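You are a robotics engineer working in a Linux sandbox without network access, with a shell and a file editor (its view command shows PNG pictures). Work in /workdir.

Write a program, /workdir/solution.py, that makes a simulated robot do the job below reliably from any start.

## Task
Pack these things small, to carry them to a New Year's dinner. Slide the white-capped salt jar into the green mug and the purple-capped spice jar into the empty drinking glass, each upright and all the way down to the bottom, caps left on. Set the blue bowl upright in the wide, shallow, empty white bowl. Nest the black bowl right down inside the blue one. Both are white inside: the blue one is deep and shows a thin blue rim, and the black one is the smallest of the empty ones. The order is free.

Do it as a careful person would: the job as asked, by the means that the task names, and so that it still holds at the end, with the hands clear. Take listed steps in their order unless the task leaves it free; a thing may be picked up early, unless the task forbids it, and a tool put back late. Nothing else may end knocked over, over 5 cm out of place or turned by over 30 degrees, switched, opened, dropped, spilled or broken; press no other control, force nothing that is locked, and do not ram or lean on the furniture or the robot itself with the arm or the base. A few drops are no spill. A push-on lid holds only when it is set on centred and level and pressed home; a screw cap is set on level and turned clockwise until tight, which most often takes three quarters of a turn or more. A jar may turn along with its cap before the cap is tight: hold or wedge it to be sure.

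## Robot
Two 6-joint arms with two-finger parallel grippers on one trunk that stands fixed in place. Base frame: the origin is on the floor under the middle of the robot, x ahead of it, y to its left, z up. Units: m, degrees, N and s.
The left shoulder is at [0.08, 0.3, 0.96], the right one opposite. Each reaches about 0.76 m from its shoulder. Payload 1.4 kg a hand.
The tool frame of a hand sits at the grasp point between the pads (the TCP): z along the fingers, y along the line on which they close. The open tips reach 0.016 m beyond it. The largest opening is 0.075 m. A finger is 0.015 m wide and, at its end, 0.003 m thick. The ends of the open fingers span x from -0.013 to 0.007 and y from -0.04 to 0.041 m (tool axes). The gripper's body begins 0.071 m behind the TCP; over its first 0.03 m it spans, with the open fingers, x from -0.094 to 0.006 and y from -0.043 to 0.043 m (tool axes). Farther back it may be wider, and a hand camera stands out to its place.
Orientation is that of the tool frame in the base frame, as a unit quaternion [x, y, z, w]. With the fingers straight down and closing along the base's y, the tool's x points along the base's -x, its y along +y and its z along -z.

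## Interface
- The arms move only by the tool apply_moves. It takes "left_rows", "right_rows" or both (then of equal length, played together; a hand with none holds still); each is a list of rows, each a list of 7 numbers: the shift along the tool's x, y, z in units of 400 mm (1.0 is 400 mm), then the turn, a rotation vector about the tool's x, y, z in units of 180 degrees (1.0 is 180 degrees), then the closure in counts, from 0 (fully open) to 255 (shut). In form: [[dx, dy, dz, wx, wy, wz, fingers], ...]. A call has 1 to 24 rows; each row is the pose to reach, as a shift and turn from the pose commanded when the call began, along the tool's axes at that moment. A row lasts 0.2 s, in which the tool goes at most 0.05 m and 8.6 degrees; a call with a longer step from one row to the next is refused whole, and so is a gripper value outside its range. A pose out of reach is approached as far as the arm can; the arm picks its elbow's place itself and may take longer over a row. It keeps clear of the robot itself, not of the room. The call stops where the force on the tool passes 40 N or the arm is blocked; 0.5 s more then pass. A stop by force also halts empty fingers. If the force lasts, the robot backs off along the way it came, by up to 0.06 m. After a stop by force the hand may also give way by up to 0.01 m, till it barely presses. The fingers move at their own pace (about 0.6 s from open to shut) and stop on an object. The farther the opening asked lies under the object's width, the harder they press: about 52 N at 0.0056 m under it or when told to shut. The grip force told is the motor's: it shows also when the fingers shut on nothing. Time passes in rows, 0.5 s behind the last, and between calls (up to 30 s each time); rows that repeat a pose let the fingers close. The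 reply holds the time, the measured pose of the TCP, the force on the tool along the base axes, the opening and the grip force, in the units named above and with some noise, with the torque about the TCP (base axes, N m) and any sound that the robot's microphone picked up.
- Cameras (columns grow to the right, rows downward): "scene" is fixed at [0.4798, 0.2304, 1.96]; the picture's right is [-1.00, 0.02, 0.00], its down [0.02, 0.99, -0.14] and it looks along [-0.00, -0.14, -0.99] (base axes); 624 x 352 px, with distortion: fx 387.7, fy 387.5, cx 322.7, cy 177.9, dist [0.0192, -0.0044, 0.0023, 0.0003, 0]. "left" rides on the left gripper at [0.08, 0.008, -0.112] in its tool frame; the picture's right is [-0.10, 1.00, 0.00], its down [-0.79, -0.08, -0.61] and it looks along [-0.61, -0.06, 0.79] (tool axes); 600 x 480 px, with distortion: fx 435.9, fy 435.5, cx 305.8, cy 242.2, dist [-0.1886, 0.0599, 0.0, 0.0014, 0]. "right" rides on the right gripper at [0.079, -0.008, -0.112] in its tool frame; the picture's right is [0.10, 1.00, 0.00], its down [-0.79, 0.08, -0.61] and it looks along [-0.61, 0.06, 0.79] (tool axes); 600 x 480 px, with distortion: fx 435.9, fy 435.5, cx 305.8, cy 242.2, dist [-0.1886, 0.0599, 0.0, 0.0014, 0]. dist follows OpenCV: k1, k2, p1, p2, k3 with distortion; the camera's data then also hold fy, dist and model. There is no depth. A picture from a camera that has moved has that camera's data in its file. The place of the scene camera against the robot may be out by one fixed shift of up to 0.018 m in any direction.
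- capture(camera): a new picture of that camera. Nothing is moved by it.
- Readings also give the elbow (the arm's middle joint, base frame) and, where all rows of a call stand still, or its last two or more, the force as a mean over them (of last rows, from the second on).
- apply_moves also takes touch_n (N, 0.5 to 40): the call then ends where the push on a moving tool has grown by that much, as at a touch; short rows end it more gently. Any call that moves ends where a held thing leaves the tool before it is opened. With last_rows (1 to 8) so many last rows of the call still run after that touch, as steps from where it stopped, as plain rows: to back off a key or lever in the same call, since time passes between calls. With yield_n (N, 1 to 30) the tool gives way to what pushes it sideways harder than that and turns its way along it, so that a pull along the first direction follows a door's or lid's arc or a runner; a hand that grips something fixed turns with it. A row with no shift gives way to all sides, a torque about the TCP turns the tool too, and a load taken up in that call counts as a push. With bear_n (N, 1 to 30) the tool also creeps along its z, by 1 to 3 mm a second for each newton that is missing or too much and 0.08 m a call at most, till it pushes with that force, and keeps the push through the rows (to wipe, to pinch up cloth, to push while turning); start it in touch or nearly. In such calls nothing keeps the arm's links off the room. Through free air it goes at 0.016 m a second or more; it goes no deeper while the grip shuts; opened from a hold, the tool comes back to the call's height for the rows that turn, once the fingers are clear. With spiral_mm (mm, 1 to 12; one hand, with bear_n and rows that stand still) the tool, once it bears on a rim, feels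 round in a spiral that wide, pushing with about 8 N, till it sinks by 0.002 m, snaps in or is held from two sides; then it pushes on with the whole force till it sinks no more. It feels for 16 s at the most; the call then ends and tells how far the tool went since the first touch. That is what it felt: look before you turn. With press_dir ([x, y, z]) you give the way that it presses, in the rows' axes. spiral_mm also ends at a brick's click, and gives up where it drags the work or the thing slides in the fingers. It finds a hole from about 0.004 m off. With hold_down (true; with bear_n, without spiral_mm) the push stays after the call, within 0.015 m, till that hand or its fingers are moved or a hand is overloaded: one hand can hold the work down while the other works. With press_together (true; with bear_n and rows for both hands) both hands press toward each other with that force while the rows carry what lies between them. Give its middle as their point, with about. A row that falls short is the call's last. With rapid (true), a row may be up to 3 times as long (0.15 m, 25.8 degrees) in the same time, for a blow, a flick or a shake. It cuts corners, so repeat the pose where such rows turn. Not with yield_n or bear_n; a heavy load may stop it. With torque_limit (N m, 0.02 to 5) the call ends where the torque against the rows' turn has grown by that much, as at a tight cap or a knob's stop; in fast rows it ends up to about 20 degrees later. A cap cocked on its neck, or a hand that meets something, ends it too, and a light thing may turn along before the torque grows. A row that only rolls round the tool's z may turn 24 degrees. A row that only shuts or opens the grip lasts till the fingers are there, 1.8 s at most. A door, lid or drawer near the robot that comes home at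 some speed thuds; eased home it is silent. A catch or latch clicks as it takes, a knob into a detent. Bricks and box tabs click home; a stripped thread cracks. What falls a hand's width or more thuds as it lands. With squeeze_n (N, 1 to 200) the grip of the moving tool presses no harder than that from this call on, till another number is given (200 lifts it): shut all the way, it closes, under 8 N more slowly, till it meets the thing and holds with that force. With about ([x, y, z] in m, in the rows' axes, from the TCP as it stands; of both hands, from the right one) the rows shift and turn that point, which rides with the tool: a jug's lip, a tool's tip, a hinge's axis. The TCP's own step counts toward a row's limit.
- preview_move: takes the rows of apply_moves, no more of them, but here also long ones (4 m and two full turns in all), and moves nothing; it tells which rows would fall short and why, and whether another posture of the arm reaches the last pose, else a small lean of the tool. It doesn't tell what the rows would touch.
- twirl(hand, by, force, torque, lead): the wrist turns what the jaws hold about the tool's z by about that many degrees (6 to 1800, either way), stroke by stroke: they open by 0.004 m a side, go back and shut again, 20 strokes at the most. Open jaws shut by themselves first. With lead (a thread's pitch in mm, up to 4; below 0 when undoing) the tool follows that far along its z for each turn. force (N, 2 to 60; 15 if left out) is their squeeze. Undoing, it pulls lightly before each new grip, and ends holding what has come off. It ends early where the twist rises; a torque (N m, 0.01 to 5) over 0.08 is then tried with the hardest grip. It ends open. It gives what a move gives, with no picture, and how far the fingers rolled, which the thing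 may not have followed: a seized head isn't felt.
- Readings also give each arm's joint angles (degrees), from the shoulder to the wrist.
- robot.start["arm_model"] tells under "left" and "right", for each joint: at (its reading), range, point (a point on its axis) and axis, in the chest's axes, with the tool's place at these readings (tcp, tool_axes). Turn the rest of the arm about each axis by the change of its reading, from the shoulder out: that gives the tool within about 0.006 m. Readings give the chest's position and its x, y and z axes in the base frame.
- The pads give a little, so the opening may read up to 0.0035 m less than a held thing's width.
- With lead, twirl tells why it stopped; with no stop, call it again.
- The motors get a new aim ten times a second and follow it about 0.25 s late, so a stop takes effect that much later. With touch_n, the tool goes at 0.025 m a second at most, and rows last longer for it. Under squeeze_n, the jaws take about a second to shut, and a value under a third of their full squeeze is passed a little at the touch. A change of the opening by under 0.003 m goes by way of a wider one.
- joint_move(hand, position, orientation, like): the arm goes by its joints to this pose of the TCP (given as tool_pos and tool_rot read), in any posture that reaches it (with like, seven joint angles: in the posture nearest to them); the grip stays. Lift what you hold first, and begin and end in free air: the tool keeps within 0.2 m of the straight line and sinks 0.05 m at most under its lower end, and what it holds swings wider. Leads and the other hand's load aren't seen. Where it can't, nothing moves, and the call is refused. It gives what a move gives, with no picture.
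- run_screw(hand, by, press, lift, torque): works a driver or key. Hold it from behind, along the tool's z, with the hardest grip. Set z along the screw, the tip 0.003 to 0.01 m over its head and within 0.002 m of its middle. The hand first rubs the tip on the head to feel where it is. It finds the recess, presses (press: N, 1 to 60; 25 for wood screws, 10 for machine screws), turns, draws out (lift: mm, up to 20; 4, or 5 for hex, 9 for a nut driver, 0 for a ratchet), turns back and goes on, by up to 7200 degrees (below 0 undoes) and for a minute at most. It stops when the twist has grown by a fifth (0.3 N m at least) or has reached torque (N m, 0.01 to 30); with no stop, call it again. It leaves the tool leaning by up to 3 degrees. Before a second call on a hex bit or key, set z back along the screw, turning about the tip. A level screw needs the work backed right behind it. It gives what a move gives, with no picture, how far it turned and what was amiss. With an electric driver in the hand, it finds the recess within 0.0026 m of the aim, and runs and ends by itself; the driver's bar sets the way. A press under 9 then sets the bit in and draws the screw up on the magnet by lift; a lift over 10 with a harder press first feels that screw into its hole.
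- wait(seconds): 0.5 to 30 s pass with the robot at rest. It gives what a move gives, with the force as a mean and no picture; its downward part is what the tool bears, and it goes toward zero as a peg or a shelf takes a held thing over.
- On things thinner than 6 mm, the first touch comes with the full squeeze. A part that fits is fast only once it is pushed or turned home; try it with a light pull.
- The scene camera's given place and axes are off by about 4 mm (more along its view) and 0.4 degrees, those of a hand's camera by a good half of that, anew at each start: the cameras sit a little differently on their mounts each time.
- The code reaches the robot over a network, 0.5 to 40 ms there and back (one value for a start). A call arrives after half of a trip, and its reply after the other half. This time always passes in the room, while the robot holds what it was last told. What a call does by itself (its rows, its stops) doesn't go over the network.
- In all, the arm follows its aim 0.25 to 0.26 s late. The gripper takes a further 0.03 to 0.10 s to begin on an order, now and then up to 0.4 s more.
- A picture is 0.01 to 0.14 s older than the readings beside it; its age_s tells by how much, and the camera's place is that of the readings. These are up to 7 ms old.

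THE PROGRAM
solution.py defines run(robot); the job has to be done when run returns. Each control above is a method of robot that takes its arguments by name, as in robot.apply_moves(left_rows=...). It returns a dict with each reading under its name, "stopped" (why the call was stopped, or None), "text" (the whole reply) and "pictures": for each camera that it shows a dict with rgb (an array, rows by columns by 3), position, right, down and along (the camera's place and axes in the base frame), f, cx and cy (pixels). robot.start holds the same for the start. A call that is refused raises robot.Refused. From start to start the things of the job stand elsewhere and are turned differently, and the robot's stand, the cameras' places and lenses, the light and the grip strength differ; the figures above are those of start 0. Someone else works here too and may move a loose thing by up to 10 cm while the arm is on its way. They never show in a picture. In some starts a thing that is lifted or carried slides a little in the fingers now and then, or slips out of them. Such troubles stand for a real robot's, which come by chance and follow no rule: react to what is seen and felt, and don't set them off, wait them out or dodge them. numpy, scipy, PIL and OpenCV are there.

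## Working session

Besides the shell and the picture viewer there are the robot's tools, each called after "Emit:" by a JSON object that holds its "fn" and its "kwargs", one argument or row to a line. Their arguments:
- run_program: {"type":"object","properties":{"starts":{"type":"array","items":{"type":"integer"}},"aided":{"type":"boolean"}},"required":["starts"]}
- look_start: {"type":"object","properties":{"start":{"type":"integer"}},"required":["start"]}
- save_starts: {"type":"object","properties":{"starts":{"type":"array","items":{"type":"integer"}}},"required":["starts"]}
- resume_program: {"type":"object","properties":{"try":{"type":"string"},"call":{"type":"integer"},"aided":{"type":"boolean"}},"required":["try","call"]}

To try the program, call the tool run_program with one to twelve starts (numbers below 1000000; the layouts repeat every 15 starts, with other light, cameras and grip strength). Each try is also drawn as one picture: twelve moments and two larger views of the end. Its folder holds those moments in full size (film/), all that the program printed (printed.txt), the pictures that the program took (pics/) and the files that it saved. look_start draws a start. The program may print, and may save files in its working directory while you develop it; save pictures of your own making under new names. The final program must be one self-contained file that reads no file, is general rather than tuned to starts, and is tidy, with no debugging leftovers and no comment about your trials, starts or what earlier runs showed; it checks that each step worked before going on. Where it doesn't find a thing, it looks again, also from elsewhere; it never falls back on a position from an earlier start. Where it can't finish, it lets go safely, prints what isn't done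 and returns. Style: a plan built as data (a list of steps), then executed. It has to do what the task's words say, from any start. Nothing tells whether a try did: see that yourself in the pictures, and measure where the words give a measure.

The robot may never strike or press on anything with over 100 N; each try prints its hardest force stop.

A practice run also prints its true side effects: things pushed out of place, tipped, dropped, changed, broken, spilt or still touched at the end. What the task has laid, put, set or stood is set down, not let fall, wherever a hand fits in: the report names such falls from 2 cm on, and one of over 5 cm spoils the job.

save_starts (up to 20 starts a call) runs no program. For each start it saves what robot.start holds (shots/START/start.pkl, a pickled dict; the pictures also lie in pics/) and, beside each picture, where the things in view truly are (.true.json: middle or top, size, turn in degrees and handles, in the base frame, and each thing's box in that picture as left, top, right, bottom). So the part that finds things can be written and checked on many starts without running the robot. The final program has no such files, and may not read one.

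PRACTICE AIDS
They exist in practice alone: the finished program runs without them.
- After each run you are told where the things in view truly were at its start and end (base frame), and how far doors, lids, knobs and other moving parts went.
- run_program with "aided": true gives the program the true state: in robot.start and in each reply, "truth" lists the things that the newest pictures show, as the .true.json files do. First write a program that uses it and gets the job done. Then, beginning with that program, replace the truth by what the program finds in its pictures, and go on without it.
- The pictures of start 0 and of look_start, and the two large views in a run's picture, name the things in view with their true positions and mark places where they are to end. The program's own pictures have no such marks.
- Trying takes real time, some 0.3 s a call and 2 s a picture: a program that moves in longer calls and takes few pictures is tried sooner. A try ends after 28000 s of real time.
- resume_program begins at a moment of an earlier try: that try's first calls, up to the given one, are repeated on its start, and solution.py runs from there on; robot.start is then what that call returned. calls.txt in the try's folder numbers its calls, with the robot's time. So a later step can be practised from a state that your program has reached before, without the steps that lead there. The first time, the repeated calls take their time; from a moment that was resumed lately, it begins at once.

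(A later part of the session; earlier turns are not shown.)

```bash
cd /workdir && cat src/p5_plan.py src/p3_hand.py
```

```text
# ---------------------------------------------------------------- planning

def levelled(hand, path):
    """The path turned so that the held thing is upright, except near its ends."""
    axes = path.R @ hand.grip.R[:, 2]
    shares = np.linspace(0, 1, len(axes))[:, None]
    wanted = UP + (axes[0] - UP) * np.maximum(1 - 3 * shares, 0) + (axes[-1] - UP) * np.maximum(2 * shares - 1, 0)
    return Pose(path.p, turn_onto(axes, unit(wanted)) @ path.R)


def gaps_at(room, hand, poses):
    """The clearance of the hand, with what it holds, at each pose."""
    if not hand.held:
        return room.hand_clearance(hand, poses, hand.opening)
    absent = [hand.held.name]
    return np.minimum(room.hand_clearance(hand, poses, hand.opening, absent),
                      room.clearance(poses.times(hand.grip).to_base(hand.held.skin()), 0.0, absent))


def gaps_wanted(room, hand, path, gap):
    """The gap to keep at each pose of a path, which is less near ends that are in a narrow place."""
    first, last = gaps_at(room, hand, path.at([0, -1]))
    from_start, to_end = (np.linalg.norm(path.p - path.p[index], axis=1) for index in (0, -1))
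    return np.minimum(gap, np.minimum(first + 0.2 * from_start, last + 0.2 * to_end) - 0.002)


def arched(room, hand, path, gap):
    """The path raised as far as the gap demands, and drawn in where the arm wouldn't reach.

    A held thing is also brought down that far, so that it doesn't fall deep if it slips.
    """
    ends = hand.angles(path.at([0, -1]))
    bend = min(ends[:, 2].min() + hand.errors[2], np.radians(35))
    least = np.minimum(hand.chain.limits[:, 0] + 0.04, ends.min(0))
    most = np.maximum(hand.chain.limits[:, 1] - 0.04, ends.max(0))

    def at_heights(heights):
        poses = Pose(flat(path.p) + heights[..., None] * UP, path.R + 0 * heights[..., None, None])
        return hand.pose_at(np.clip(hand.angles(poses, bend), least, most))

    step, own = 0.008, path.p[:, 2]
    heights = (own[[0, -1]].min() + 0 * own if hand.held else own) + np.arange(0, 0.2, step)[:, None]
    tight = gaps_at(room, hand, at_heights(heights)) < gaps_wanted(room, hand, path, gap + 0.002)
    needed = np.where(tight, heights + step, heights[0]).max(0)
    needed[[0, -1]] = own[[0, -1]]
    apart = np.linalg.norm(flat(path.p[:, None] - path.p), axis=-1)
    poses = at_heights((needed - 1.5 * apart).max(1))
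    return straight([path.at(0), *(poses.at(index) for index in range(len(own))), path.at(-1)])


def route(room, hand, goal, gap):
    """A path to the goal within the arm's reach that keeps the gap, or nearly."""
    plain = hand.path_by_joints(goal)
    for base in [levelled(hand, plain), plain] if hand.held else [plain]:
        path = arched(room, hand, base, gap)
        lack = np.max(gaps_wanted(room, hand, path, gap) - gaps_at(room, hand, path))
        if hand.reaches(path) and lack < gap / 2:
            return path
    raise Trouble(f"the {hand.side} arm finds no clear way")


def viewpoint(room, hand, point, pitch, roll, swerve):
    """A pose from which the hand's camera sees the point past its fingers, or None."""
    sight = unit(np.array([-0.32, 0.0, 1.0]))
    for extra in np.radians([0, 5, 10, 15]):
        for distance in (0.33, 0.38, 0.29):
            R = tool_axes(hand.bearing(point) + swerve, pitch + extra, roll)
            pose = Pose(point - R @ (distance * sight + hand.mount.p), R)
            if hand.spare(pose) > 0.012 and room.hand_clearance(hand, pose, FULL_OPENING) > 0.04:
                return pose
    return None


# Pairs of leans in degrees, at the top and at the bottom of a way down. They lengthen the reach.
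JAR_LEANS = [(0, 0), (4, 0), (8, 0), (12, 0), (12, 2), (14, 4)]
BOWL_LEANS = [(0, 0), (10, 0), (20, 0), (30, 0)]
# The merit of a way is the least of its spare reach and its clearance.
TIGHT = 0.003
ENOUGH = 0.008
PLENTY = 0.025
# A strain beyond this lessens the merit, since the arm may stall under it.
EASY_STRAIN = 0.06
# The pitch and the opening with which the fingers come to the white bowl's brim.
BRIM_PITCH = np.radians(78)
BRIM_OPENING = 0.03

# A way is a row of tool poses from above down to where a thing rests.
Way = namedtuple("Way", "merit poses")
# A move takes a thing by a hold, which is the tool's pose in the thing's axes, to a pose of rest.
Move = namedtuple("Move", "merit hand hold rest container")
NO_MOVE = Move(0.0, None, None, None, None)
merit_of = attrgetter("merit")


def wall_slope(bowl):
    """The angle from upright of the part of a bowl's wall that is gripped."""
    radii, heights = np.array(bowl.shape.outline).T
    depth = GRASPS[bowl.name].depth
    return np.arctan2(bowl.radius - np.interp(bowl.height - depth, heights, radii), depth)


def holds(thing):
    """All holds on a thing: a jar by its cap, or lying also by its body, at any pitch; a bowl by its rim."""
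    depth = GRASPS[thing.name].depth
    if thing.lies:
        R = tool_axes(0.0, np.radians(np.r_[-140:-39:10, 40:141:10]))
        return row_of([Pose(height * UP - R @ [0.001, 0, 0.009], R)
                       for height in (thing.height - 0.028, thing.height - 0.009, 0.012)])
    if thing.is_jar:
        R = tool_axes(0.0, np.radians(np.arange(36, 92, 3)))
        return Pose((thing.height - depth) * UP - R @ [0.007, 0, 0.008], R)
    slope = wall_slope(thing)
    slants = np.radians([0, 22, 45] * 2)
    R = tool_axes(0.0, slope, np.radians([90] * 3 + [-90] * 3)) @ turn(-slants[:, None] * [0, 1, 0])
    half_depths = (depth - 0.006 * np.sin(slants))[:, None] / 2
    mid_finger = np.radians(22.5)
    pads = [0.001, 0, 0.016] - half_depths / np.cos(slants - mid_finger)[:, None] * [
        np.sin(mid_finger), 0, np.cos(mid_finger)]
    on_wall = [0.002 - thing.radius, 0, thing.height] + half_depths * tool_axes(0.0, slope)[:, 2]
    return Pose(on_wall - (R @ pads[..., None])[..., 0], R)


def hang(thing, hold, container):
    """How far above a container's floor a jar still is when the fingers meet the rim."""
    if not (container and thing.is_jar):
        return 0.0
    points = hold.to_base(finger_points(2 * thing.radius, 1, 0.002))
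    over_rim = np.hypot(points[..., 0], points[..., 1]) > container.radius - 0.006
    below = container.height - container.shape.floor - points[..., 2]
    return np.max(below * over_rim)


def picking_opening(thing, container):
    return GRASPS[thing.name].narrow if container or thing.lies else FULL_OPENING


def room_for_hand(room, hand, poses, thing, container, picking):
    """The hand's clearance at each of some poses on its way down to a thing at rest."""
    if not picking:
        touched = [container.name, "handle", "white"] if container else []
        return room.hand_clearance(hand, poses, GRASPS[thing.name].release, [thing.name], touched)
    opening = picking_opening(thing, container)
    gaps = room.hand_clearance(hand, poses, opening, touched=[thing.name, container and container.name])
    if container:
        fingers = np.vstack([both_fingers(share * opening, 0.01) for share in (0.5, 1)])
        gaps = np.minimum(gaps, container.distance(poses.to_base(fingers), hollow=True).min(-1))
    return gaps


def way_down(room, hand, hold, thing, container=None, picking=False, staying=False):
    """The best way for a hand to come down, with this hold, to a thing at rest.

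    When staying, it is the way that turns the hand least.
    """
    depth = container.height - container.shape.floor if container else 0.0
    low = 0.0 if picking else hang(thing, hold, container)
    rises = np.linspace(max(depth + 0.025, 0.05 if thing.is_jar else 0.065), low, 4)
    leans = np.radians(JAR_LEANS if thing.is_jar else BOWL_LEANS)
    lean = np.linspace(leans[:, 0], leans[:, 1], len(rises), axis=-1)
    bearing = hand.bearing(thing.foot)
    tipping = turn(-lean.reshape(-1, 1) * level(bearing + np.pi / 2)).reshape(*lean.shape, 3, 3)
    pivots = np.maximum(depth - rises, 0)[:, None] / 2 * UP
    outward = UP if thing.lies else thing.axis
    feet = thing.foot + rises[:, None] * outward + pivots - (tipping @ pivots[..., None])[..., 0]
    swerves = np.radians(np.arange(-180, 180, 7.5))
    if staying:
        present = hand.pose.R @ hold.R.T
        ahead = turn_onto(present[:, 2], thing.axis) @ present
    elif thing.lies:
        ahead = tool_axes(heading_of(thing.axis), np.pi / 2, np.pi * (hold.R[0, 2] < 0))
    else:
        ahead = turn_onto(UP, thing.axis) @ turn((bearing - heading_of(hold.R[:, 2])) * UP)
    poses = Pose(feet, tipping @ (turn(swerves[:, None] * thing.axis) @ ahead)[:, None, None]).times(hold)
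    poses = Pose(poses.p.reshape(-1, len(rises), 3), poses.R.reshape(-1, len(rises), 3, 3))
    cost = ((0.04 if staying else 0.001) * np.abs(swerves)[:, None] + leans @ [0.012, 0.04]).ravel() + 0.03 * low
    merit = np.minimum(hand.spare(poses).min(1), PLENTY)
    usable = merit > 0
    if usable.any():
        gaps = room_for_hand(room, hand, poses.at(usable), thing, container, picking)
        merit[usable] = np.minimum(merit[usable], gaps.min(1))
    best = np.argmax(np.where(merit < ENOUGH, 4 * merit - 0.03, merit) - cost)
    overstrain = max(hand.strain(poses.at(best), thing, hold) - EASY_STRAIN, 0)
    return Way(min(merit[best], max(merit[best] - cost[best] - overstrain, ENOUGH)), poses.at(best))


def moves(room, thing, rests, container=None):
    """For each of some poses of rest, given as things, the best move that brings the thing there."""
    every = holds(thing)
    grips = [(hand, every.at(index)) for hand in room.hands for index in range(len(every.p))]
    picks = [way_down(room, *grip, thing, room.container_of(thing), picking=True).merit for grip in grips]
    for rest in rests:
        options = [(0.0, NO_MOVE)]
        for grip, pick_merit in zip(grips, picks):
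            if pick_merit > 0:
                merits = pick_merit, way_down(room, *grip, rest, container).merit
                options.append((min(merits) + 0.05 * sum(merits), Move(min(merits), *grip, rest, container)))
        yield max(options, key=itemgetter(0))[1]


def packing_move(room, thing, container):
    """The best move that brings a thing straight into its container."""
    with room.supposing([thing]):
        return next(moves(room, thing, [Thing.standing(thing.name, floor_of(container))], container))


def righting_move(room, jar):
    """The move that stands a lying jar up, or else lays it where that is easier."""
    spots = room.free_spots(jar)
    upright = [Thing.standing(jar.name, spot) for spot in spots]
    move = max(moves(room, jar, upright), key=merit_of, default=NO_MOVE)
    if move.merit < ENOUGH:
        lying = [Thing.lying(jar.name, spot, heading) for spot in spots for heading in np.radians([110, 180, 250])]
        move = max([move, *moves(room, jar, filter(room.is_free, lying))], key=merit_of)
    return move


def next_move(room, thing, container):
    """The move that brings a thing into its container, or else to a spot from which one does."""
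    if thing.lies:
        return righting_move(room, thing)
    move = packing_move(room, thing, container)
    if move.merit < ENOUGH + 0.002:
        for first in moves(room, thing, [Thing.standing(thing.name, spot) for spot in room.free_spots(thing)]):
            if first.merit > move.merit:
                relay = first._replace(merit=min(first.merit, packing_move(room, first.rest, container).merit))
                move = max(move, relay, key=lambda option: option.merit + 0.003 * bool(option.container))
    return move


def pulling_way(room, hand, bowl, axes):
    """The way by which fingers with these axes come to the white bowl's brim, draw it back and leave it."""
    inward, before, above = unit(flat(axes[:, 2])), -0.045 * axes[:, 2], 0.07 * UP
    brim = bowl.top - (bowl.radius - 0.008) * inward - 0.002 * UP
    drawn = brim - room.leeway * inward
    places = [brim + before + above, brim + before, brim, drawn, drawn + before, drawn + before + above]
    poses = Pose(np.array(places), np.array([axes] * len(places)))
    gaps = room.hand_clearance(hand, poses, BRIM_OPENING, touched=[bowl.name])
    return Way(min(hand.spare(poses).min(), gaps.min()), poses)


def helpful_pull(room, thing, container):
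    """The hand and the tool axes that give a thing a way by pulling the empty white bowl aside, or None."""
    bowl = room.things.get("white")
    if room.leeway < ENOUGH or bowl not in room.seen_things() or room.contents(bowl):
        return None
    options = []
    for hand, share in product(room.hands, (1.0, 0.5)):
        heading = share * hand.bearing(bowl.foot)
        axes = tool_axes(heading, BRIM_PITCH, hand.outward * np.pi / 2)
        ease = pulling_way(room, hand, bowl, axes).merit
        moved = Thing.standing(bowl.name, bowl.foot - room.leeway * level(heading))
        if ease > ENOUGH and room.is_free(moved) and moved.foot[0] > room.edge + 0.075:
            with room.supposing([moved]):
                options.append((next_move(room, thing, container).merit + 0.03 * ease, (hand, axes)))
    merit, grip = max(options, key=itemgetter(0), default=(0, None))
    return grip if merit > TIGHT + 0.001 else None


# ------------------------------------------------------------------- hands

def along_lines(corners, spacing):
    """Evenly spaced rows between one corner and the next; the first three columns are places."""
    corners = np.array(corners, float)
    return np.vstack([np.linspace(a, b, int(np.linalg.norm(b[:3] - a[:3]) / spacing) + 2)
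                      for a, b in zip(corners, corners[1:])])


# A finger's edges from tip to root, as (x, distance behind the pad's face, z) in tool axes.
FINGER_FRONT = [(.007, 0, .016), (.007, 0, -.06)]
FINGER_OUTSIDE = [(.007, .0024, .016), (.007, .007, -.011), (.007, .0237, -.052)]
FINGER_BACK = [(-.005, 0, .016), (-.05, .003, -.029), (-.08, .003, -.06)]

# The rest of a hand, as lines of balls (x, y, z, radius) in tool axes.
HAND_LINES = [
    [(.085, -.006, -.118, .015), (.085, .006, -.118, .015)],
    [(.07, 0, -.115, .008), (.01, 0, -.115, .008)],
    [(.004, -.045, -.073, .002), (.004, .045, -.073, .002), (-.092, .045, -.073, .002),
     (-.092, -.045, -.073, .002), (.004, -.045, -.073, .002), (.004, -.05, -.1, .002),
     (.004, .05, -.1, .002), (-.092, .05, -.1, .002), (-.092, -.05, -.1, .002)],
    [(-.043, 0, -.12, .036), (-.043, 0, -.24, .04)],
]
LINK_RADIUS = 0.042
# How far friction lets each joint trail its command, to either side.
PLAY = np.radians([0.2, 0.5, 0.35, 0.35, 0.3, 0.2])
# How far each joint gives way under a kilogram at a lever of a metre.
GIVE = np.array([0.0, 0.14, 0.17, 1.2, 1.2, 1.2])
CUBE = np.array([(x, y, z) for x in (-1, 1) for y in (-1, 1) for z in (-1, 1)])

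# How far the fingers reach down a cap or a bowl's wall, the range of openings that a good grip has,
# an opening that frees the thing, one with which to take it out of a container, and its mass in kg.
Grasp = namedtuple("Grasp", "depth widths release narrow mass")
GRASPS = {
    "blue": Grasp(.029, (.0025, .02), .04, .06, .42),
    "black": Grasp(.018, (.0015, .008), .013, .026, .29),
    "salt": Grasp(.013, (.046, .058), .06, .07, .13),
    "spice": Grasp(.015, (.032, .044), .046, .06, .07),
}


def finger_edge(corners, opening, side):
    return np.array(corners) * [1, side, 1] + [0, side * opening / 2, 0]


def finger_points(opening, side, spacing):
    return np.vstack([along_lines(finger_edge(corners, opening, side), spacing)
                      for corners in (FINGER_FRONT, FINGER_OUTSIDE, FINGER_BACK)])


def both_fingers(opening, spacing):
    return np.vstack([finger_points(opening, side, spacing) for side in (1, -1)])


class Fingers:
    """The outline of a hand's own open fingers, in tool axes."""

    pose = Pose(np.zeros(3), np.eye(3))

    def samples(self, view):
        for side in (1, -1):
            for corners, inward in ((FINGER_OUTSIDE, -side), (FINGER_BACK[:2], side)):
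                line = finger_edge(corners, FULL_OPENING, side)
                for a, b in zip(line, line[1:]):
                    points = a + np.linspace(0.15, 0.85, 20)[:, None] * (b - a)
                    yield Samples(DARK, points, unit(b - a) + 0 * points, [0, inward, 0] + 0 * points)


def eased(count):
    """Shares of a way, one for each row, that begin and end gently."""
    steps = np.minimum(np.minimum(np.arange(count) + 1, count - np.arange(count)), 3)
    return np.cumsum(steps) / steps.sum()


class Hand:
    """One arm with its gripper and camera.

    Its poses are real ones. They differ from the readings by errors: six joint offsets, a shift
    of the arm's base, and a shift and a turn of the hand. The joints are soft: they trail their
    command by lead, through friction, and by sag, through load.
    """

    def __init__(self, robot, side):
        self.robot, self.side = robot, side
        self.outward = 1 if side == "left" else -1
        self.chain = Chain(robot.start["arm_model"][side], np.array(robot.start["chest position"]))
        self.errors = np.zeros(15)
        self.note(robot.start)
        self.mount = self.reading.inverse().times(View(robot.start["pictures"][side]).pose)
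        self.lead = self.sag = self.empty_sag = np.zeros(6)
        self.closure = 0
        # The held thing, its pose in tool axes, and the look of a jar when it was taken.
        self.held = self.grip = self.imprint = None
        # The poses by which the hand gets out of a narrow place.
        self.way_out = []

    def note(self, reply):
        self.reading = Pose(np.array(reply[self.side + "_tool_pos"]),
                            Rotation.from_quat(reply[self.side + "_tool_rot"]).as_matrix())
        self.opening = reply[self.side + "_grip_width"]

    def pose_at(self, angles):
        """The real pose at which the joints read these angles."""
        pose = self.chain.place(angles + self.errors[:6])[0]
        return pose.shifted(self.errors[6:9]).times(Pose(self.errors[9:12], turn(self.errors[12:])))

    def real(self, reading):
        return self.pose_at(self.chain.joints(reading)[0])

    def on_chain(self, pose):
        """A real pose without the errors of base and hand."""
        return pose.shifted(-self.errors[6:9]).times(Pose(self.errors[9:12], turn(self.errors[12:])).inverse())

    def angles(self, pose, bend=0.0):
        """What the joints read at a real pose."""
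        return self.chain.joints(self.on_chain(pose), bend)[0] - self.errors[:6]

    def path_by_joints(self, goal):
        start, end = self.angles(self.pose), self.angles(goal)
        return self.pose_at(np.linspace(start, end, int(np.abs(end - start).max() / 0.03) + 21))

    def spare(self, poses):
        """What is left of the arm's reach at these poses."""
        return self.chain.spare(self.on_chain(poses), self.errors[:6])

    def strain(self, poses, thing, hold):
        """How far from the hand its command must be, at the worst of some poses, to bear a thing by this hold."""
        angles = self.angles(poses)
        _, points, axes = self.chain.place(angles + self.errors[:6])
        middles = poses.times(hold.inverse()).to_base(thing.height / 2 * UP[None])
        sag = GIVE * GRASPS[thing.name].mass * np.cross(axes, middles - points)[..., 2]
        return np.linalg.norm(self.chain.place(angles + sag)[0].p - poses.p, axis=-1).max()

    def reaches(self, path):
        """Whether the arm can follow a close row of poses without a jump of its joints."""
        steps = np.diff(self.angles(path), axis=0)
        return np.abs(steps).max() < 0.6 and self.spare(path).min() > min(0, self.spare(self.pose) - 0.001)

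    @property
    def pose(self):
        return self.real(self.reading)

    def error_slopes(self, reading):
        """How the camera's pose at this reading changes with each of the errors."""
        pose, points, axes = self.chain.place(self.chain.joints(reading)[0] + self.errors[:6])
        camera = pose.times(self.mount).p
        return np.hstack([swing(camera, points, axes), slide(np.eye(3)),
                          slide(pose.R.T), swing(camera, pose.p, pose.R.T)])

    def bearing(self, point):
        return heading_of(point - self.chain.base)

    def drawn_back(self):
        """A pose a little above the present one and nearer to the shoulder."""
        return self.pose.shifted(0.035 * UP - 0.015 * level(self.bearing(self.pose.p)))

    def balls(self, poses):
        """Centres and radii of balls that stand for hand and forearm, without the fingers."""
        hand = np.vstack([along_lines(line, 0.03) for line in HAND_LINES])
        joints = self.chain.place(self.chain.joints(poses)[0])[1]
        forearm = [joints[..., 3, :] + share * (joints[..., 2, :] - joints[..., 3, :]) for share in (0, 0.25)]
        return (np.concatenate([poses.to_base(hand[:, :3]), np.stack(forearm, -2)], -2),
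                np.r_[hand[:, 3], [LINK_RADIUS] * len(forearm)])

    def cover(self, view, own=False):
        """Leaves out of a view what this arm covers; own tells that it is the hand's own view."""
        pose = self.pose
        for side in (1, -1):
            view.hide(pose.to_base(finger_points(self.opening, side, 0.01)), 6 if own else 2)
        if own:
            view.free[int(0.76 * len(view.free)):] = 0
            return
        lines = [along_lines(line, 1.0) for line in HAND_LINES]
        parts = [(pose.to_base(line[:, :3]), line[:, 3].max() + 0.004) for line in lines]
        _, joints, axes = self.chain.place(self.chain.joints(pose)[0])
        parts += [(joints[index:index + 2], LINK_RADIUS) for index in range(4)]
        parts.append((joints[4:5] + 0.055 * axes[4], 0.035))
        for centres, radius in parts:
            view.hide((centres[:, None] + radius * CUBE).reshape(-1, 3), 2)

    def play(self, rows, **options):
        """Sends rows of (shift, turn) in the tool's axes.

        A stop puts the command where the arm is, and a loaded arm then sinks below that.
        """
        rows = [[*(row[:3] / 0.4), *(row[3:] / np.pi), self.closure] for row in rows]
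        try:
            reply = self.robot.apply_moves(**{self.side + "_rows": rows}, **options)
        except self.robot.Refused as refusal:
            raise Trouble(f"the {self.side} arm's move was refused: {refusal}") from refusal
        before = self.chain.joints(self.reading)[0]
        self.note(reply)
        stop, thing = reply["stopped"], self.held
        if thing:
            thing.pose = self.pose.times(self.grip)
            if self.opening < GRASPS[thing.name].widths[0] or "left the tool" in str(stop):
                stop = f"the {thing.shape.label} has slipped out"
                thing.pose, self.held = Pose(flat(thing.foot) + COUNTER * UP, np.eye(3)), None
        if stop:
            sunk = (before - self.chain.joints(self.reading)[0]) * bool(self.held)
            self.lead, self.sag = np.zeros(6), np.clip(sunk, np.minimum(self.sag, 0), np.maximum(self.sag, 0))
            self.way_out = self.way_out or [self.drawn_back()]
            raise Trouble(f"{self.side} arm: {stop}")

    def commands(self, path, sag):
        """The poses to command for a path, along which the joints' sag changes to this one."""
        angles = self.angles(row_of([self.pose, path.at(slice(1, None))]))
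        leads = [self.lead]
        for step in np.diff(angles, axis=0):
            leads.append(np.clip(leads[-1] + 4 * step, -PLAY, PLAY))
        return self.chain.place(angles + leads + np.linspace(self.sag, sag, len(angles)))[0]

    def follow(self, path, speed, unloading=False):
        """Goes along a close row of poses, which begins where the hand is, at about this speed.

        When unloading, the arm ceases on the way to bear its load.
        """
        if not self.reaches(path):
            raise Trouble(f"the {self.side} arm doesn't reach")
        sag = self.empty_sag if unloading else self.sag
        aims = self.commands(path, sag)
        twists = aims.at(slice(-1)).twist_to(aims.at(slice(1, None)))
        rows = np.maximum(np.linalg.norm(twists[:, :3], axis=1) / 0.2 / speed,
                          np.linalg.norm(twists[:, 3:], axis=1) / np.radians(min(7.5, 1 + 35 * speed)))
        marks = np.r_[0, np.cumsum(rows + 1e-6)]
        calls = int(marks[-1] / 21) + 1
        start = aims.at(0)
        for part in range(calls):
            length = marks[-1] / calls
            places = np.interp(length * (part + eased(int(length) + 3)), marks, np.arange(len(marks)))
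            index = np.minimum(places.astype(int), len(twists) - 1)
            poses = aims.at(index).twisted((places - index)[:, None] * twists[index])
            shifts = start.twist_to(poses)
            self.play(np.hstack([shifts[:, :3] @ start.R, shifts[:, 3:] @ start.R]))
            start = poses.at(-1)
        trail = self.chain.joints(start)[0] - self.chain.joints(self.reading)[0]
        self.lead = np.clip(trail - sag, -PLAY, PLAY)
        self.sag = trail - self.lead

    def through(self, *poses, speed=0.06, unloading=False):
        self.follow(straight([self.pose, *poses]), speed, unloading)

    def settle(self, goal, within=0.0025):
        """Goes to a goal in free air, and corrects for the soft joints."""
        for _ in range(3):
            if not self.pose.near(goal, within):
                self.through(goal)

    def set_down(self, goal):
        """Lowers what the hand holds onto a support, and takes the strain out of the arm."""
        self.through(goal.shifted(-0.005 * UP), speed=0.025, unloading=True)
        self.through(self.pose, speed=0.025, unloading=True)

    def back_out(self):
        """Leaves a narrow place by the way it came."""
        poses, self.way_out = self.way_out, []
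        if poses:
            self.through(*poses, speed=0.05)
            self.settle(poses[-1], 0.006)

    def set_opening(self, opening, **options):
        self.closure = float(np.clip(255 * (1 - opening / FULL_OPENING), 0, 255))
        self.play(np.zeros((2, 6)), **options)
```

```bash
cd /workdir && cp -r src dev/src_bak7 && cat dev/common.py dev/ed.py dev/build.py && ls dev runs/037_start190 && cat dev/s.sh && grep -n -i "find_again\|seek\|unseen" runs/037_start190/debug.txt | tail -30
```

```text
import sys,pickle,json,time,glob
sys.path.insert(0,'/workdir/dev')
from vis0 import truth_rims,dots,grid
exec(''.join(open(f).read() for f in sorted(glob.glob('/workdir/src/p*.py'))))
np.set_printoptions(linewidth=220,suppress=True,precision=2)
class Stub:
    def __init__(s,start): s.start=start
def shot(s):
    S=pickle.load(open(f'/workdir/shots/{s}/start.pkl','rb')); S['truth']=json.load(open(f'/workdir/shots/{s}/pics/000_scene.true.json'))['things']; return S
def draw(view,things,sc=1):
    im=view.rgb.copy(); im[view.free==0]=im[view.free==0]*0.6+[60,0,0]; im=cv2.resize(im.clip(0,255).astype(np.uint8),None,fx=sc,fy=sc,interpolation=cv2.INTER_CUBIC)
    for t in things:
        for e in t.samples(view):
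            px,n=view.edge_pixels(e); o,f=view.edge_offsets(e.cue,px,n,3); f&=np.abs(o)<1.3; sh=view.shows(px)
            [cv2.circle(im,tuple(((p+.5)*sc-.5).round().astype(int).tolist()),2 if sc==1 else 1,(0,255,0) if ok else (255,0,0),-1) for p,ok in zip(px[sh],f[sh])]
    return im[...,::-1]
import replay
class Cam:
    def __init__(s,D): s.D=D; s.start=D['start']; s.call=0
    def capture(s,camera):
        for c in (s.call,s.call-1):
            if camera in s.D['log'][c-1][2].get('pictures',{}): return {'pictures':{camera:replay.pic(s.D,c)[1]}}
def cases(run):
    """Yields (case, room, hand) with the room as it was after each look."""
    D=replay.load(run); cam=Cam(D); room=Room(cam)
    for c in pickle.load(open(f'/workdir/runs/{run}/cases.pkl','rb')):
        cam.call=c['call']; room.scene_pose=Pose(*c['scene']); room.edge=c['edge']; room.things={k:Thing(k,Pose(*p)) for k,p in c['things'].items()}
        for h in room.hands:
            s=c['hands'][h.side]; h.errors=s['errors'].copy(); h.mount=Pose(*s['mount']); h.reading=Pose(*s['reading']); h.opening=s['opening']; h.held=None
        yield c,room,next((h for h in room.hands if h.side==c['side']),None)
MID=dict(blue=.0425,white=.0225,black=.034,glass=.046,salt=.04,spice=.043,mug=.0475)
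def miss(t,c): return (t.foot+MID[t.name]*t.axis-c['truth'][t.name][0])*1e3
def sub(f,a,b,n=1):
    f='/workdir/src/'+f if '/' not in f else f
    s=open(f).read(); assert s.count(a)>=1,(f,a); open(f,'w').write(s.replace(a,b) if n==0 else s.replace(a,b,n))
def between(f,a,b,new):
    f='/workdir/src/'+f if '/' not in f else f
    s=open(f).read(); i=s.index(a); j=s.index(b,i) if b else len(s); open(f,'w').write(s[:i]+new+s[j:])
P1,P2,P3,P4,P5,P6='p1_base.py','p2_vision.py','p3_hand.py','p4_room.py','p5_plan.py','p6_job.py'
import glob,sys
s=''.join(open(f).read() for f in sorted(glob.glob('/workdir/src/p*.py')))
for a in sys.argv[1:]:
    if a.endswith('.py'): s+='\n'+open('/workdir/dev/'+a).read()
if 'final' not in sys.argv: s+=open('/workdir/dev/harness.py').read().replace("exec(open('/workdir/dev/hooks.py').read())",open('/workdir/dev/hooks.py').read())
open('/workdir/solution.py','w').write(s); print(len(s.splitlines()),'lines')
dev:
build.py
cal1.py
cal2.py
cases.py
common.py
d1.py
d2.py
e1.py
e2.py
e3.py
e4.py
ed.py
fake.py
fake2.py
feas.py
feas2.py
final_v1.py
final_v2.py
fing.py
force_fine.py
force_regrip.py
force_right.py
harness.py
hooks.py
kin.py
mont.py
mv0.py
peek.py
prof.py
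replay.py
s.sh
src_bak1
src_bak2
src_bak3
src_bak4
src_bak5
src_bak6
src_bak7
t_14.py
t_a4.py
t_a5.py
t_again.py
t_again2.py
t_again3.py
t_block.py
t_block2.py
t_block3.py
t_det.py
t_edge.py
t_fing.py
t_fold.py
t_gap.py
t_glass.py
t_glass2.py
t_held.py
t_hide.py
t_hollow.py
t_imp.py
t_imp0.py
t_lay.py
t_lost.py
t_lost0.py
t_lost2.py
t_lying.py
t_mc.py
t_mc2.py
t_mc3.py
t_mem.py
t_moved.py
t_pep.py
t_plan.py
t_play.py
t_pull.py
t_pull2.py
t_route.py
t_sag.py
t_salt.py
t_score.py
t_slip.py
t_stop.py
t_track.py
t_truth.py
vis0.py
x1.py
x2.py
x3.py
x4.py
x5.py
x6.py
x7.py

runs/037_start190:
calls.txt
cases.pkl
debug.txt
film
film.png
log.pkl
look053h.jpg
look053s.jpg
look056h.jpg
look056s.jpg
look061h.jpg
look061s.jpg
look064h.jpg
look064s.jpg
look069h.jpg
look069s.jpg
look072h.jpg
look072s.jpg
look075h.jpg
look075s.jpg
look090s.jpg
look095h.jpg
look095hf.jpg
look095s.jpg
look095sf.jpg
look101h.jpg
look101s.jpg
look104h.jpg
look104s.jpg
look109h.jpg
look109s.jpg
look114h.jpg
look114s.jpg
look120h.jpg
look120s.jpg
look123h.jpg
look123s.jpg
look127h.jpg
look127s.jpg
look139s.jpg
look144h.jpg
look144hf.jpg
look144s.jpg
look144sf.jpg
look150h.jpg
look150s.jpg
look153h.jpg
look153s.jpg
look159h.jpg
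look159s.jpg
look162h.jpg
look162s.jpg
look170s.jpg
look175h.jpg
look175hf.jpg
look175s.jpg
look175sf.jpg
look181h.jpg
look181s.jpg
look184h.jpg
look184s.jpg
look189h.jpg
look189s.jpg
look192h.jpg
look192s.jpg
look198h.jpg
look198s.jpg
look201h.jpg
look201s.jpg
look204h.jpg
look204s.jpg
look219s.jpg
look224h.jpg
look224hf.jpg
look224s.jpg
look224sf.jpg
look230h.jpg
look230s.jpg
look233h.jpg
look233s.jpg
look238h.jpg
look238s.jpg
look242h.jpg
look242s.jpg
look252s.jpg
look257h.jpg
look257hf.jpg
look257s.jpg
look257sf.jpg
look263h.jpg
look263s.jpg
look267h.jpg
look267s.jpg
look272h.jpg
look272s.jpg
look275h.jpg
look275s.jpg
look280h.jpg
look280s.jpg
look283h.jpg
look283s.jpg
look286h.jpg
look286s.jpg
look298s.jpg
look303h.jpg
look303hf.jpg
look303s.jpg
look303sf.jpg
look309h.jpg
look309s.jpg
look312h.jpg
look312s.jpg
look317h.jpg
look317s.jpg
look322h.jpg
look322s.jpg
look327h.jpg
look327s.jpg
look330h.jpg
look330s.jpg
look334h.jpg
look334s.jpg
look349s.jpg
look354h.jpg
look354hf.jpg
look354s.jpg
look354sf.jpg
pics
printed.txt
solution.py
#!/bin/bash
# short view of a try's debug log: s.sh RUN [from-pattern] [lines]
awk -v p="${2:-MOVE}" '$0~p{f=1} f' /workdir/runs/$1/debug.txt | grep -E "MOVE|==|SET DOWN|EXAMINED|^   foot|stopped|squeeze|grip|UNSEEN|LOOK \{|Trace|Error|cpu" | cut -c1-${4:-190} | head -${3:-70}
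121:LOOK  UNSEEN {'spice'} spice[ 0.5 -6.8 -0.3] glass[ 0.9 -6.7 -0.3]
123:== seek spice
126:LOOK  UNSEEN {'spice'} hand [-1.   0.3  1.3] spice[ 0.5 -6.8 -0.3] glass[ 1.  -5.7 -0.3]
200:LOOK  UNSEEN {'blue'} white[-1.3 -6.7  1.7] blue[-4.5 -5.6  3.7]
202:== seek blue
205:LOOK  UNSEEN {'blue'} hand [-0.5  0.4  1.2] white[-0.9 -7.1  1.8] blue[-4.5 -5.6  3.7]
245:LOOK  UNSEEN {'black'} blue[-1.8 -5.4  0.4] black[ 3.  -6.8  0.4]
247:== seek black
250:LOOK  UNSEEN {'black'} hand [0.3 0.3 0.9] blue[-2.1 -5.8  0.3] black[ 3.  -6.8  0.4]
324:LOOK  UNSEEN {'black'} blue[-1.5 -5.3  0.3] black[-1.9 -5.5  0.8]tilt0.0/2
326:== seek black
329:LOOK  UNSEEN {'black'} hand [-0.2 -0.2  0.4] blue[-1.6 -5.3  0.3] black[-1.9 -5.5  0.8]tilt0.0/2
372:LOOK  UNSEEN {'salt'} salt[  1.3 -11.6   0. ] mug[-0.1 -7.9  0.2]
374:== seek salt
377:LOOK  UNSEEN {'salt'} hand [-0.   0.3  0.8] salt[  1.3 -11.6   0. ] mug[ 0.1 -8.1  0.3]
445:LOOK  UNSEEN {'salt'} salt[-3.5 -5.6  0. ] mug[-0.2 -7.6 -0. ]
447:== seek salt
450:LOOK  UNSEEN {'salt'} hand [ 0.1 -0.4  0.7] salt[-3.5 -5.6  0. ] mug[-0.2 -7.6 -0. ]
528:LOOK  UNSEEN {'salt'} salt[-4.2 -8.2 -0.5] mug[ 0.5 -7.7 -0. ]
530:== seek salt
533:LOOK  UNSEEN {'salt'} hand [-1.7 -0.5  0.2] salt[-4.2 -8.2 -0.5] mug[ 0.3 -7.  -0.5]
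```

```bash
cd /workdir && cat dev/hooks.py dev/harness.py; ls runs | tail -50 | tr '\n' ' '
```

```text
def _true():
    T=TAP.truth; o={}
    for n,k in(('noodle bowl','blue'),('pasta bowl','white'),('cereal bowl','black'),('tumbler','glass'),('coarse salt jar','salt'),('garlic powder jar','spice'),('mug','mug')):
        if n in T:
            c=np.array(T[n]['centre'],float)
            if k=='mug': c-=0.018*level(np.radians(T[n]['yaw']))
            o[k]=(c,T[n]['tilt'])
    return o
_MID=dict(blue=.0425,white=.0225,black=.034,glass=.046,salt=.04,spice=.043,mug=.0475)
def report(room,tag,names=None):
    T=_true()
    dbg(tag,' '.join(f"{k}{((t.foot+_MID[k]*t.axis-T[k][0])*1e3).round(1)}" + (f"tilt{np.degrees(t.tilt):.1f}/{T[k][1]}" if T[k][1] or t.tilt>0.01 else '') for k,t in room.things.items() if k in T and (not names or k in names)))
def wrap(owner,name,after=None,before=None):
    f=owner[name] if isinstance(owner,dict) else getattr(owner,name)
    def g(*a,**k):
        if before: before(*a,**k)
        r=f(*a,**k)
        if after: after(r,*a,**k)
        return r
    if isinstance(owner,dict): owner[name]=g
    else: setattr(owner,name,g)
def _cal(r,room,shots):
    report(room,'calibrated')
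    for h in room.hands: dbg(h.side,'joints',np.degrees(h.errors[:6]),'base',h.errors[6:9]*1e3,'tip',h.errors[9:12]*1e3,np.degrees(h.errors[12:]),'mount',h.mount.p*1e3)
    for v,h,rd in shots:
        tw=(h.real(rd).times(h.mount) if h else room.scene_pose).twist_to(v.pose)
        dbg(' ',h.side[0] if h else 's',tw[:3]*1e3,np.degrees(tw[3:]),' '.join(f'{k[:3]}{s.found}/{s.shown}' for k,t in room.things.items() for s in [v.support(t)] if s.shown))
wrap(Room,'calibrate',_cal)
wrap(Room,'find_things',lambda r,room:(report(room,'found'),dbg('missing',room.unseen,'edge',room.edge)))
def _before_look(room,hand=None,*a):
    room._p0=hand.pose if hand else None; room._g0=hand.grip if hand and hand.held else None
def _sup(room): return ' || '.join(' '.join(f'{k[:3]}{s.found}/{s.shown}' for k,t in room.things.items() for s in [v.support(t)] if s.shown>9) for v in room.views)
def _draw(room,tag=''):
    for h,v in enumerate(room.views):
        im=v.rgb.copy(); im[v.free==0]=im[v.free==0]*0.7+[50,0,0]; sc=1 if h else 2
        im=cv2.resize(im.clip(0,255).astype(np.uint8),None,fx=sc,fy=sc,interpolation=cv2.INTER_CUBIC)
        for t in room.things.values():
            for e in t.samples(v):
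                px,n=v.edge_pixels(e); of,f=v.edge_offsets(e.cue,px,n,3); f&=np.abs(of)<1.3
                for p,ok in zip(px[v.shows(px)],f[v.shows(px)]): cv2.circle(im,tuple(((p+.5)*sc-.5).round().astype(int).tolist()),1,(0,255,0) if ok else (255,0,0),-1)
        if not h:
            c=((v.project(np.mean([t.foot for t in room.things.values()],0))+.5)*sc).astype(int); im=cv2.getRectSubPix(im,(600,480),tuple(map(float,c)))
        cv2.imwrite(f"look{len(TAP.log):03d}{'h' if h else 's'}{tag}.jpg",im[...,::-1],[1,80])
_CUR=[]
def _look(r,room,hand=None,*a):
    o=''
    if hand:
        tw=room._p0.twist_to(hand.pose); o+=f' hand {(tw[:3]*1e3).round(1)}'
        if room._g0: tw=room._g0.twist_to(hand.grip); o+=f' grip {(tw[:3]*1e3).round(1)} {np.degrees(tw[3:]).round(1)} {getattr(room,"_sc","")}'
    report(room,f'LOOK {r or ""} {"UNSEEN "+str(room.unseen) if room.unseen else ""}{o}',_CUR+list(r)); dbg('      ',_sup(room)); _draw(room)
    TAP.states.append(dict(call=len(TAP.log),side=hand and hand.side,scene=tuple(room.scene_pose),edge=room.edge,things={k:tuple(t.pose) for k,t in room.things.items()},truth=_true(),raw=dict(TAP.truth),unseen=set(room.unseen),handle=room.handle and tuple(room.handle.pose),
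        hands={h.side:dict(errors=h.errors.copy(),mount=tuple(h.mount),reading=tuple(h.reading),opening=h.opening,held=h.held and h.held.name,grip=h.grip and tuple(h.grip)) for h in room.hands}))
wrap(Room,'look',_look,_before_look)
def _grip(r,room,hand):
    sc=partial(hand.imprint.likeness,room.views[-1]) if hand.held.is_jar else edge_score(room.views,hand.held); room._sc=f'score {sc(row_of([hand.held.pose]),0.001)[0]:.2f}'
wrap(Room,'find_grip',_grip)
def _miss(h,goal): tw=h.pose.twist_to(goal); return f'{(tw[:3]*1e3).round(1)} {np.degrees(tw[3:]).round(1)} sag {np.degrees(h.sag).round(1)}'
wrap(Hand,'settle',lambda r,h,goal,*a:dbg('    settled',_miss(h,goal)))
wrap(Hand,'through',lambda r,h,*p,**k:dbg('       miss',_miss(h,p[-1])))
wrap(Hand,'set_down',lambda r,h,goal:dbg('    SET DOWN',_miss(h,goal),'foot',(h.held.foot*1e3).round(1),'tilt',np.degrees(h.held.tilt).round(1),'true',_true().get(h.held.name)))
wrap(globals(),'next_move',lambda m,room,t,c:(_CUR.__setitem__(slice(None),[t.name,c.name]),dbg('MOVE',t.name,m.hand and (m.hand.side,'merit',round(m.merit*1e3),'pitch',round(float(np.degrees(np.arctan2(m.hold.R[0,2],-m.hold.R[2,2])))),m.container and m.container.name,m.rest.foot,m.rest.axis))))
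for _n in('pick','place','let_go','put_aside','give_up','pull','seek'): wrap(globals(),_n,before=lambda *a,_n=_n,**k:dbg('==',_n,a[1] if _n=='seek' else ''))
_print=print
def print(*a,**k):
    _print(*a,**k)
    if 'file' not in k: _print('== TROUBLE',*a,file=_dbgf,flush=True)
def _again(r,room,name,views,near):
    t=room.things.get(name); report(room,'EXAMINED',[name]); keep=room.views; room.views=views; _draw(room,'f'); room.views=keep
    dbg('   foot',name,'UNSEEN' if name in room.unseen else '',t and ((t.foot*1e3).round(1),'tilt',round(float(np.degrees(t.tilt)),1),'in',getattr(room.container_of(t),'name',None),[f'{s.found}/{s.shown}' for v in views for s in [v.support(t)]]))
wrap(Room,'find_again',_again)
def _route(p,room,hand,goal,gap):
    if hand.held: T=p.times(hand.grip); dbg('    route foot z',((T.p[::max(len(T.p)//8,1),2]-COUNTER)*1e3).round(),'tilt',np.degrees(np.arccos(T.R[::max(len(T.p)//8,1),2,2].clip(-1,1))).round())
wrap(globals(),'route',_route)
# ---- practice only: lets a carried thing go on purpose, to exercise the recovery
DROPS=globals().get('DROPS',{})
_follow=Hand.follow
def _follow_drop(hand,path,speed,unloading=False):
    want=DROPS.get(hand.held.name) if hand.held and speed==CARRYING_SPEED else None
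    if want is not None:
        high=np.flatnonzero(path.times(hand.grip).p[:,2]-COUNTER>want[0]); high=high[high>3]
        if len(high):
            k=high[min(int(want[1]*len(high)),len(high)-1)]; del DROPS[hand.held.name]
            _follow(hand,path.at(slice(k+1)),speed); v=unit(path.p[k]-path.p[k-2])*0.02@hand.pose.R
            dbg('== DROP',hand.held.name,'at',(hand.held.foot*1e3).round()); hand.closure=255*(1-(hand.opening+0.012)/FULL_OPENING)
            hand.play([np.r_[v*i,0,0,0] for i in(.4,1.2,1.8)]); hand.set_opening(0.0); hand.set_opening(0.0)
            raise Trouble('test drop')
    _follow(hand,path,speed,unloading)
Hand.follow=_follow_drop


# ======================= dev harness (not part of the final program) =======================
import pickle as _pk, time as _tm, traceback as _tb, sys as _sys
_dbgf = open('debug.txt', 'w')
np.set_printoptions(linewidth=220, suppress=True, precision=2)
def dbg(*a): print(*a, file=_dbgf, flush=True)
class _Tap:
    def __init__(s, robot):
        s.r = robot; s.start = robot.start; s.Refused = robot.Refused; s.log = []; s.truth = {}; s.states = []
        s.see(robot.start)
    def see(s, d):
        for t in d.get('truth') or []: s.truth[t['name']] = t
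    def __getattr__(s, name):
        f = getattr(s.r, name)
        def call(**kw):
            d = f(**kw); s.log.append((name, kw, {**d, 'pictures': {k: {**p, 'rgb': None} for k, p in (d.get('pictures') or {}).items()}})); s.see(d)
            if name == 'apply_moves':
                a = 'left' if 'left_rows' in kw else 'right'; r = kw[a + '_rows']
                dbg(f"  #{len(s.log)} {a[0]} n{len(r)} t{d['clock']:.0f} d{np.array(r[-1][:3])*400} p{np.array(d[a+'_tool_pos'])*1e3} F{d[a+'_contact_force']} w{d[a+'_grip_width']*1e3:.1f} g{d[a+'_gripper_force']}",
                    {k: v for k, v in kw.items() if 'rows' not in k and k != 'press_dir'} or '', d['stopped'] or '', d.get('heard') or '')
            elif name != 'capture': dbg(f'  #{len(s.log)}', name, kw)
            return d
        return call
exec(open('/workdir/dev/hooks.py').read())
_run = run
def run(robot):
    global TAP
    TAP = _Tap(robot); t = _tm.process_time()
    try: _run(TAP)
    except Exception: dbg(_tb.format_exc()); print('CRASH', _tb.format_exc()[-400:])
    finally:
        dbg('cpu', _tm.process_time() - t)
        if type(robot).__name__ not in ('Fake', 'Replay'): _pk.dump({'start': robot.start, 'log': TAP.log}, open('log.pkl', 'wb')); _pk.dump(TAP.states, open('cases.pkl', 'wb'))
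022_start115 022_start116 022_start117 022_start118 022_start119 022_start134 022_start149 023_start150 023_start151 023_start152 023_start153 023_start154 023_start155 023_start156 023_start157 023_start158 023_start159 024_start155 025_start155 026_start155 027_start155 028_start155 029_start155 030_start155 031_start155 032_start155 032_start156 032_start16 032_start46 033_start110 033_start155 033_start35 034_start170 034_start171 034_start172 034_start176 034_start185 034_start186 035_start176 035_start48 035_start59 036_start190 036_start191 036_start192 036_start193 036_start194 036_start195 036_start196 036_start197 037_start190 
```

```bash
cd /workdir && tail -n 22 runs/037_start190/debug.txt | cut -c1-260; grep -h "   foot" runs/0{21,22,34,36,37}_*/debug.txt 2>/dev/null | awk '{print $2, $3=="UNSEEN"?"UNSEEN":"ok", $(NF-1), $NF}' | tr -d "[]'),(" | awk '{split($4,a,"/"); split($3,b,"/"); if ($2=="ok" && a[1]<25) print}' | sort | head -40; grep -h "   foot" runs/0{21,22,34,36,37}_*/debug.txt | wc -l;  grep -h "   foot" runs/0{21,22,34,36,37}_*/debug.txt | grep -c UNSEEN
```

```text
    settled [ 0.8 -2.   0.4] [-0.  -0.2 -0.1] sag [ 0.2 -0.6 -0.7 -0.5 -0.2 -0. ]
  #345 r n2 t491 d[0. 0. 0.] p[ 721.  -75. 1110.] F[-1.4, 0.1, -2.0] w74.8 g0.0   
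  #346 r n2 t492 d[0. 0. 0.] p[ 721.   -75.  1110.2] F[-0.5, 0.1, -2.6] w74.8 g0.0   
  #347 r n21 t497 d[ -90.71   29.69 -621.11] p[ 221.6 -456.3 1170.2] F[1.1, 0.3, 2.0] w74.8 g0.0   
  #348 r n2 t498 d[0. 0. 0.] p[ 221.6 -456.4 1170.2] F[1.1, -0.3, 2.3] w74.8 g0.0   
LOOK  UNSEEN {'salt'} salt[-4.2 -8.2 -0.5] mug[ 0.5 -7.7 -0. ]
       whi80/115 blu35/98 bla76/76 sal23/28 spi27/27 mug34/46 gla36/48 pep27/27
== seek salt
  #351 r n17 t502 d[ 60.71 502.95  69.53] p[ 589.3 -119.1 1080.9] F[-7.3, -2.5, -4.0] w74.8 g0.1   
  #352 r n2 t503 d[0. 0. 0.] p[ 589.2 -118.9 1080.9] F[-6.4, -2.5, -3.1] w74.8 g0.1   
LOOK  UNSEEN {'salt'} hand [-1.7 -0.5  0.2] salt[-4.2 -8.2 -0.5] mug[ 0.3 -7.  -0.5]
       whi60/70 blu0/61 bla31/47 sal23/28 spi27/27 mug35/46 gla34/48 pep27/27 || blu34/36 bla31/31 sal0/49 mug75/237
EXAMINED salt[-260.5   -5.3    2.4]
   foot salt  (array([495.5, -74.3, 923.4]), 'tilt', 0.0, 'in', 'blue', ['41/48', '0/0'])
  #355 r n2 t507 d[0. 0. 0.] p[ 589.3 -118.8 1081. ] F[-6.5, -2.1, -3.4] w74.8 g0.0   
  #356 r n17 t511 d[ 229.62 -215.96 -400.72] p[ 225.4 -455.7 1168.5] F[1.5, -0.1, 3.3] w74.8 g0.1   
  #357 r n2 t512 d[0. 0. 0.] p[ 225.4 -455.7 1168.5] F[1.4, 0.0, 2.4] w74.8 g0.1   
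MOVE salt None
MOVE salt None
MOVE salt None
== TROUBLE Not done: the salt jar isn't seen in the green mug.
cpu 122.443285712
salt ok 28/28 21/26
salt ok 41/48 0/0
180
41grep: runs/036_*/debug.txt: No such file or directory
grep: runs/036_*/debug.txt: No such file or directory
```

View /workdir/runs/037_start190/look354hf.jpg

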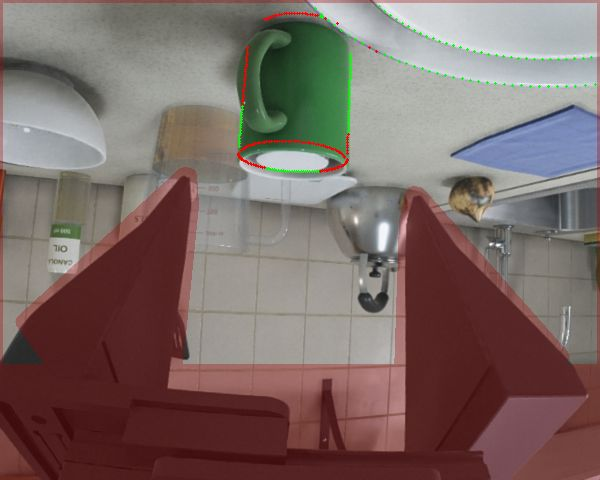

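```bash
cd /workdir && grep "   foot" runs/0{21,22,34,37}_*/debug.txt | grep UNSEEN | sed 's/runs\///; s/\/debug.txt//' | awk '{print $1,$3}' | sort | uniq -c; echo; grep -h "   foot salt" runs/0{21,22,34,37}_*/debug.txt | grep "'mug'" | awk '{print $(NF-1), $NF}' | tr -d "[]'),(" | tr '\n' ';'; echo;  grep -h "   foot spice" runs/0{21,22,34,37}_*/debug.txt | grep "'glass'" | awk '{print $(NF-1), $NF}' | tr -d "[]'),(" | tr '\n' ';'; echo; grep -h "   foot black" runs/0{21,22,34,37}_*/debug.txt | grep "'blue'" | awk '{print $(NF-1), $NF}' | tr -d "[]'),(" | tr '\n' ';'; echo; grep -h "   foot blue" runs/0{21,22,34,37}_*/debug.txt | grep "'white'" | awk '{print $(NF-1), $NF}' | tr -d "[]'),(" | tr '\n' ';'
```

```text
      2 021_start102: salt
      1 021_start110: black
      1 022_start113: spice
      1 022_start116: black
      1 022_start117: salt
      1 022_start134: spice
      2 034_start172: black
     31 034_start176: black
      1 034_start176: spice

17/40 25/32;42/42 43/43;26/26 42/42;27/27 49/49;29/29 51/51;28/28 41/41;29/29 48/48;27/27 44/44;32/32 51/51;27/27 48/48;27/27 50/50;26/26 42/42;27/27 50/50;28/28 49/49;29/29 43/43;27/27 43/43;27/27 42/42;28/28 48/48;28/28 41/41;29/29 41/41;30/30 48/48;27/27 48/48;29/29 48/48;27/27 49/49;28/28 50/50;29/29 48/48;
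28/28 75/111;30/30 67/110;27/31 74/110;38/45 79/108;26/26 76/111;27/27 75/108;27/27 83/112;48/48 70/111;29/29 91/111;16/27 51/110;27/27 33/87;40/40 71/111;36/40 68/113;33/33 75/110;26/26 82/104;21/33 76/111;48/48 90/110;16/27 20/109;27/27 66/111;26/26 73/110;20/28 78/111;26/35 75/110;15/30 69/110;48/48 58/111;26/26 94/111;27/27 86/110;27/27 79/111;
65/90 207/207;76/76 145/207;101/101 207/207;74/74 207/207;83/83 207/207;68/68 207/207;86/86 159/207;64/64 207/207;93/93 143/207;74/76 145/207;90/90 207/207;94/94 206/206;72/72 207/207;106/108 133/207;96/96 150/207;106/123 142/207;115/115 190/207;66/66 131/207;92/92 206/206;76/87 203/207;90/90 207/207;67/85 125/208;60/61 206/206;119/119 97/207;76/76 77/207;
59/102 201/203;70/93 189/199;86/127 184/198;57/95 184/203;59/105 201/204;45/83 190/200;71/103 168/203;48/82 193/204;63/104 203/204;70/93 203/204;101/115 173/200;79/118 184/204;51/92 193/204;73/136 186/204;86/120 197/204;90/155 190/200;95/142 192/203;50/74 200/205;108/115 200/204;73/112 191/192;77/109 204/204;73/109 201/204;98/138 177/203;53/78 201/204;104/150 192/204;64/98 199/203;
```

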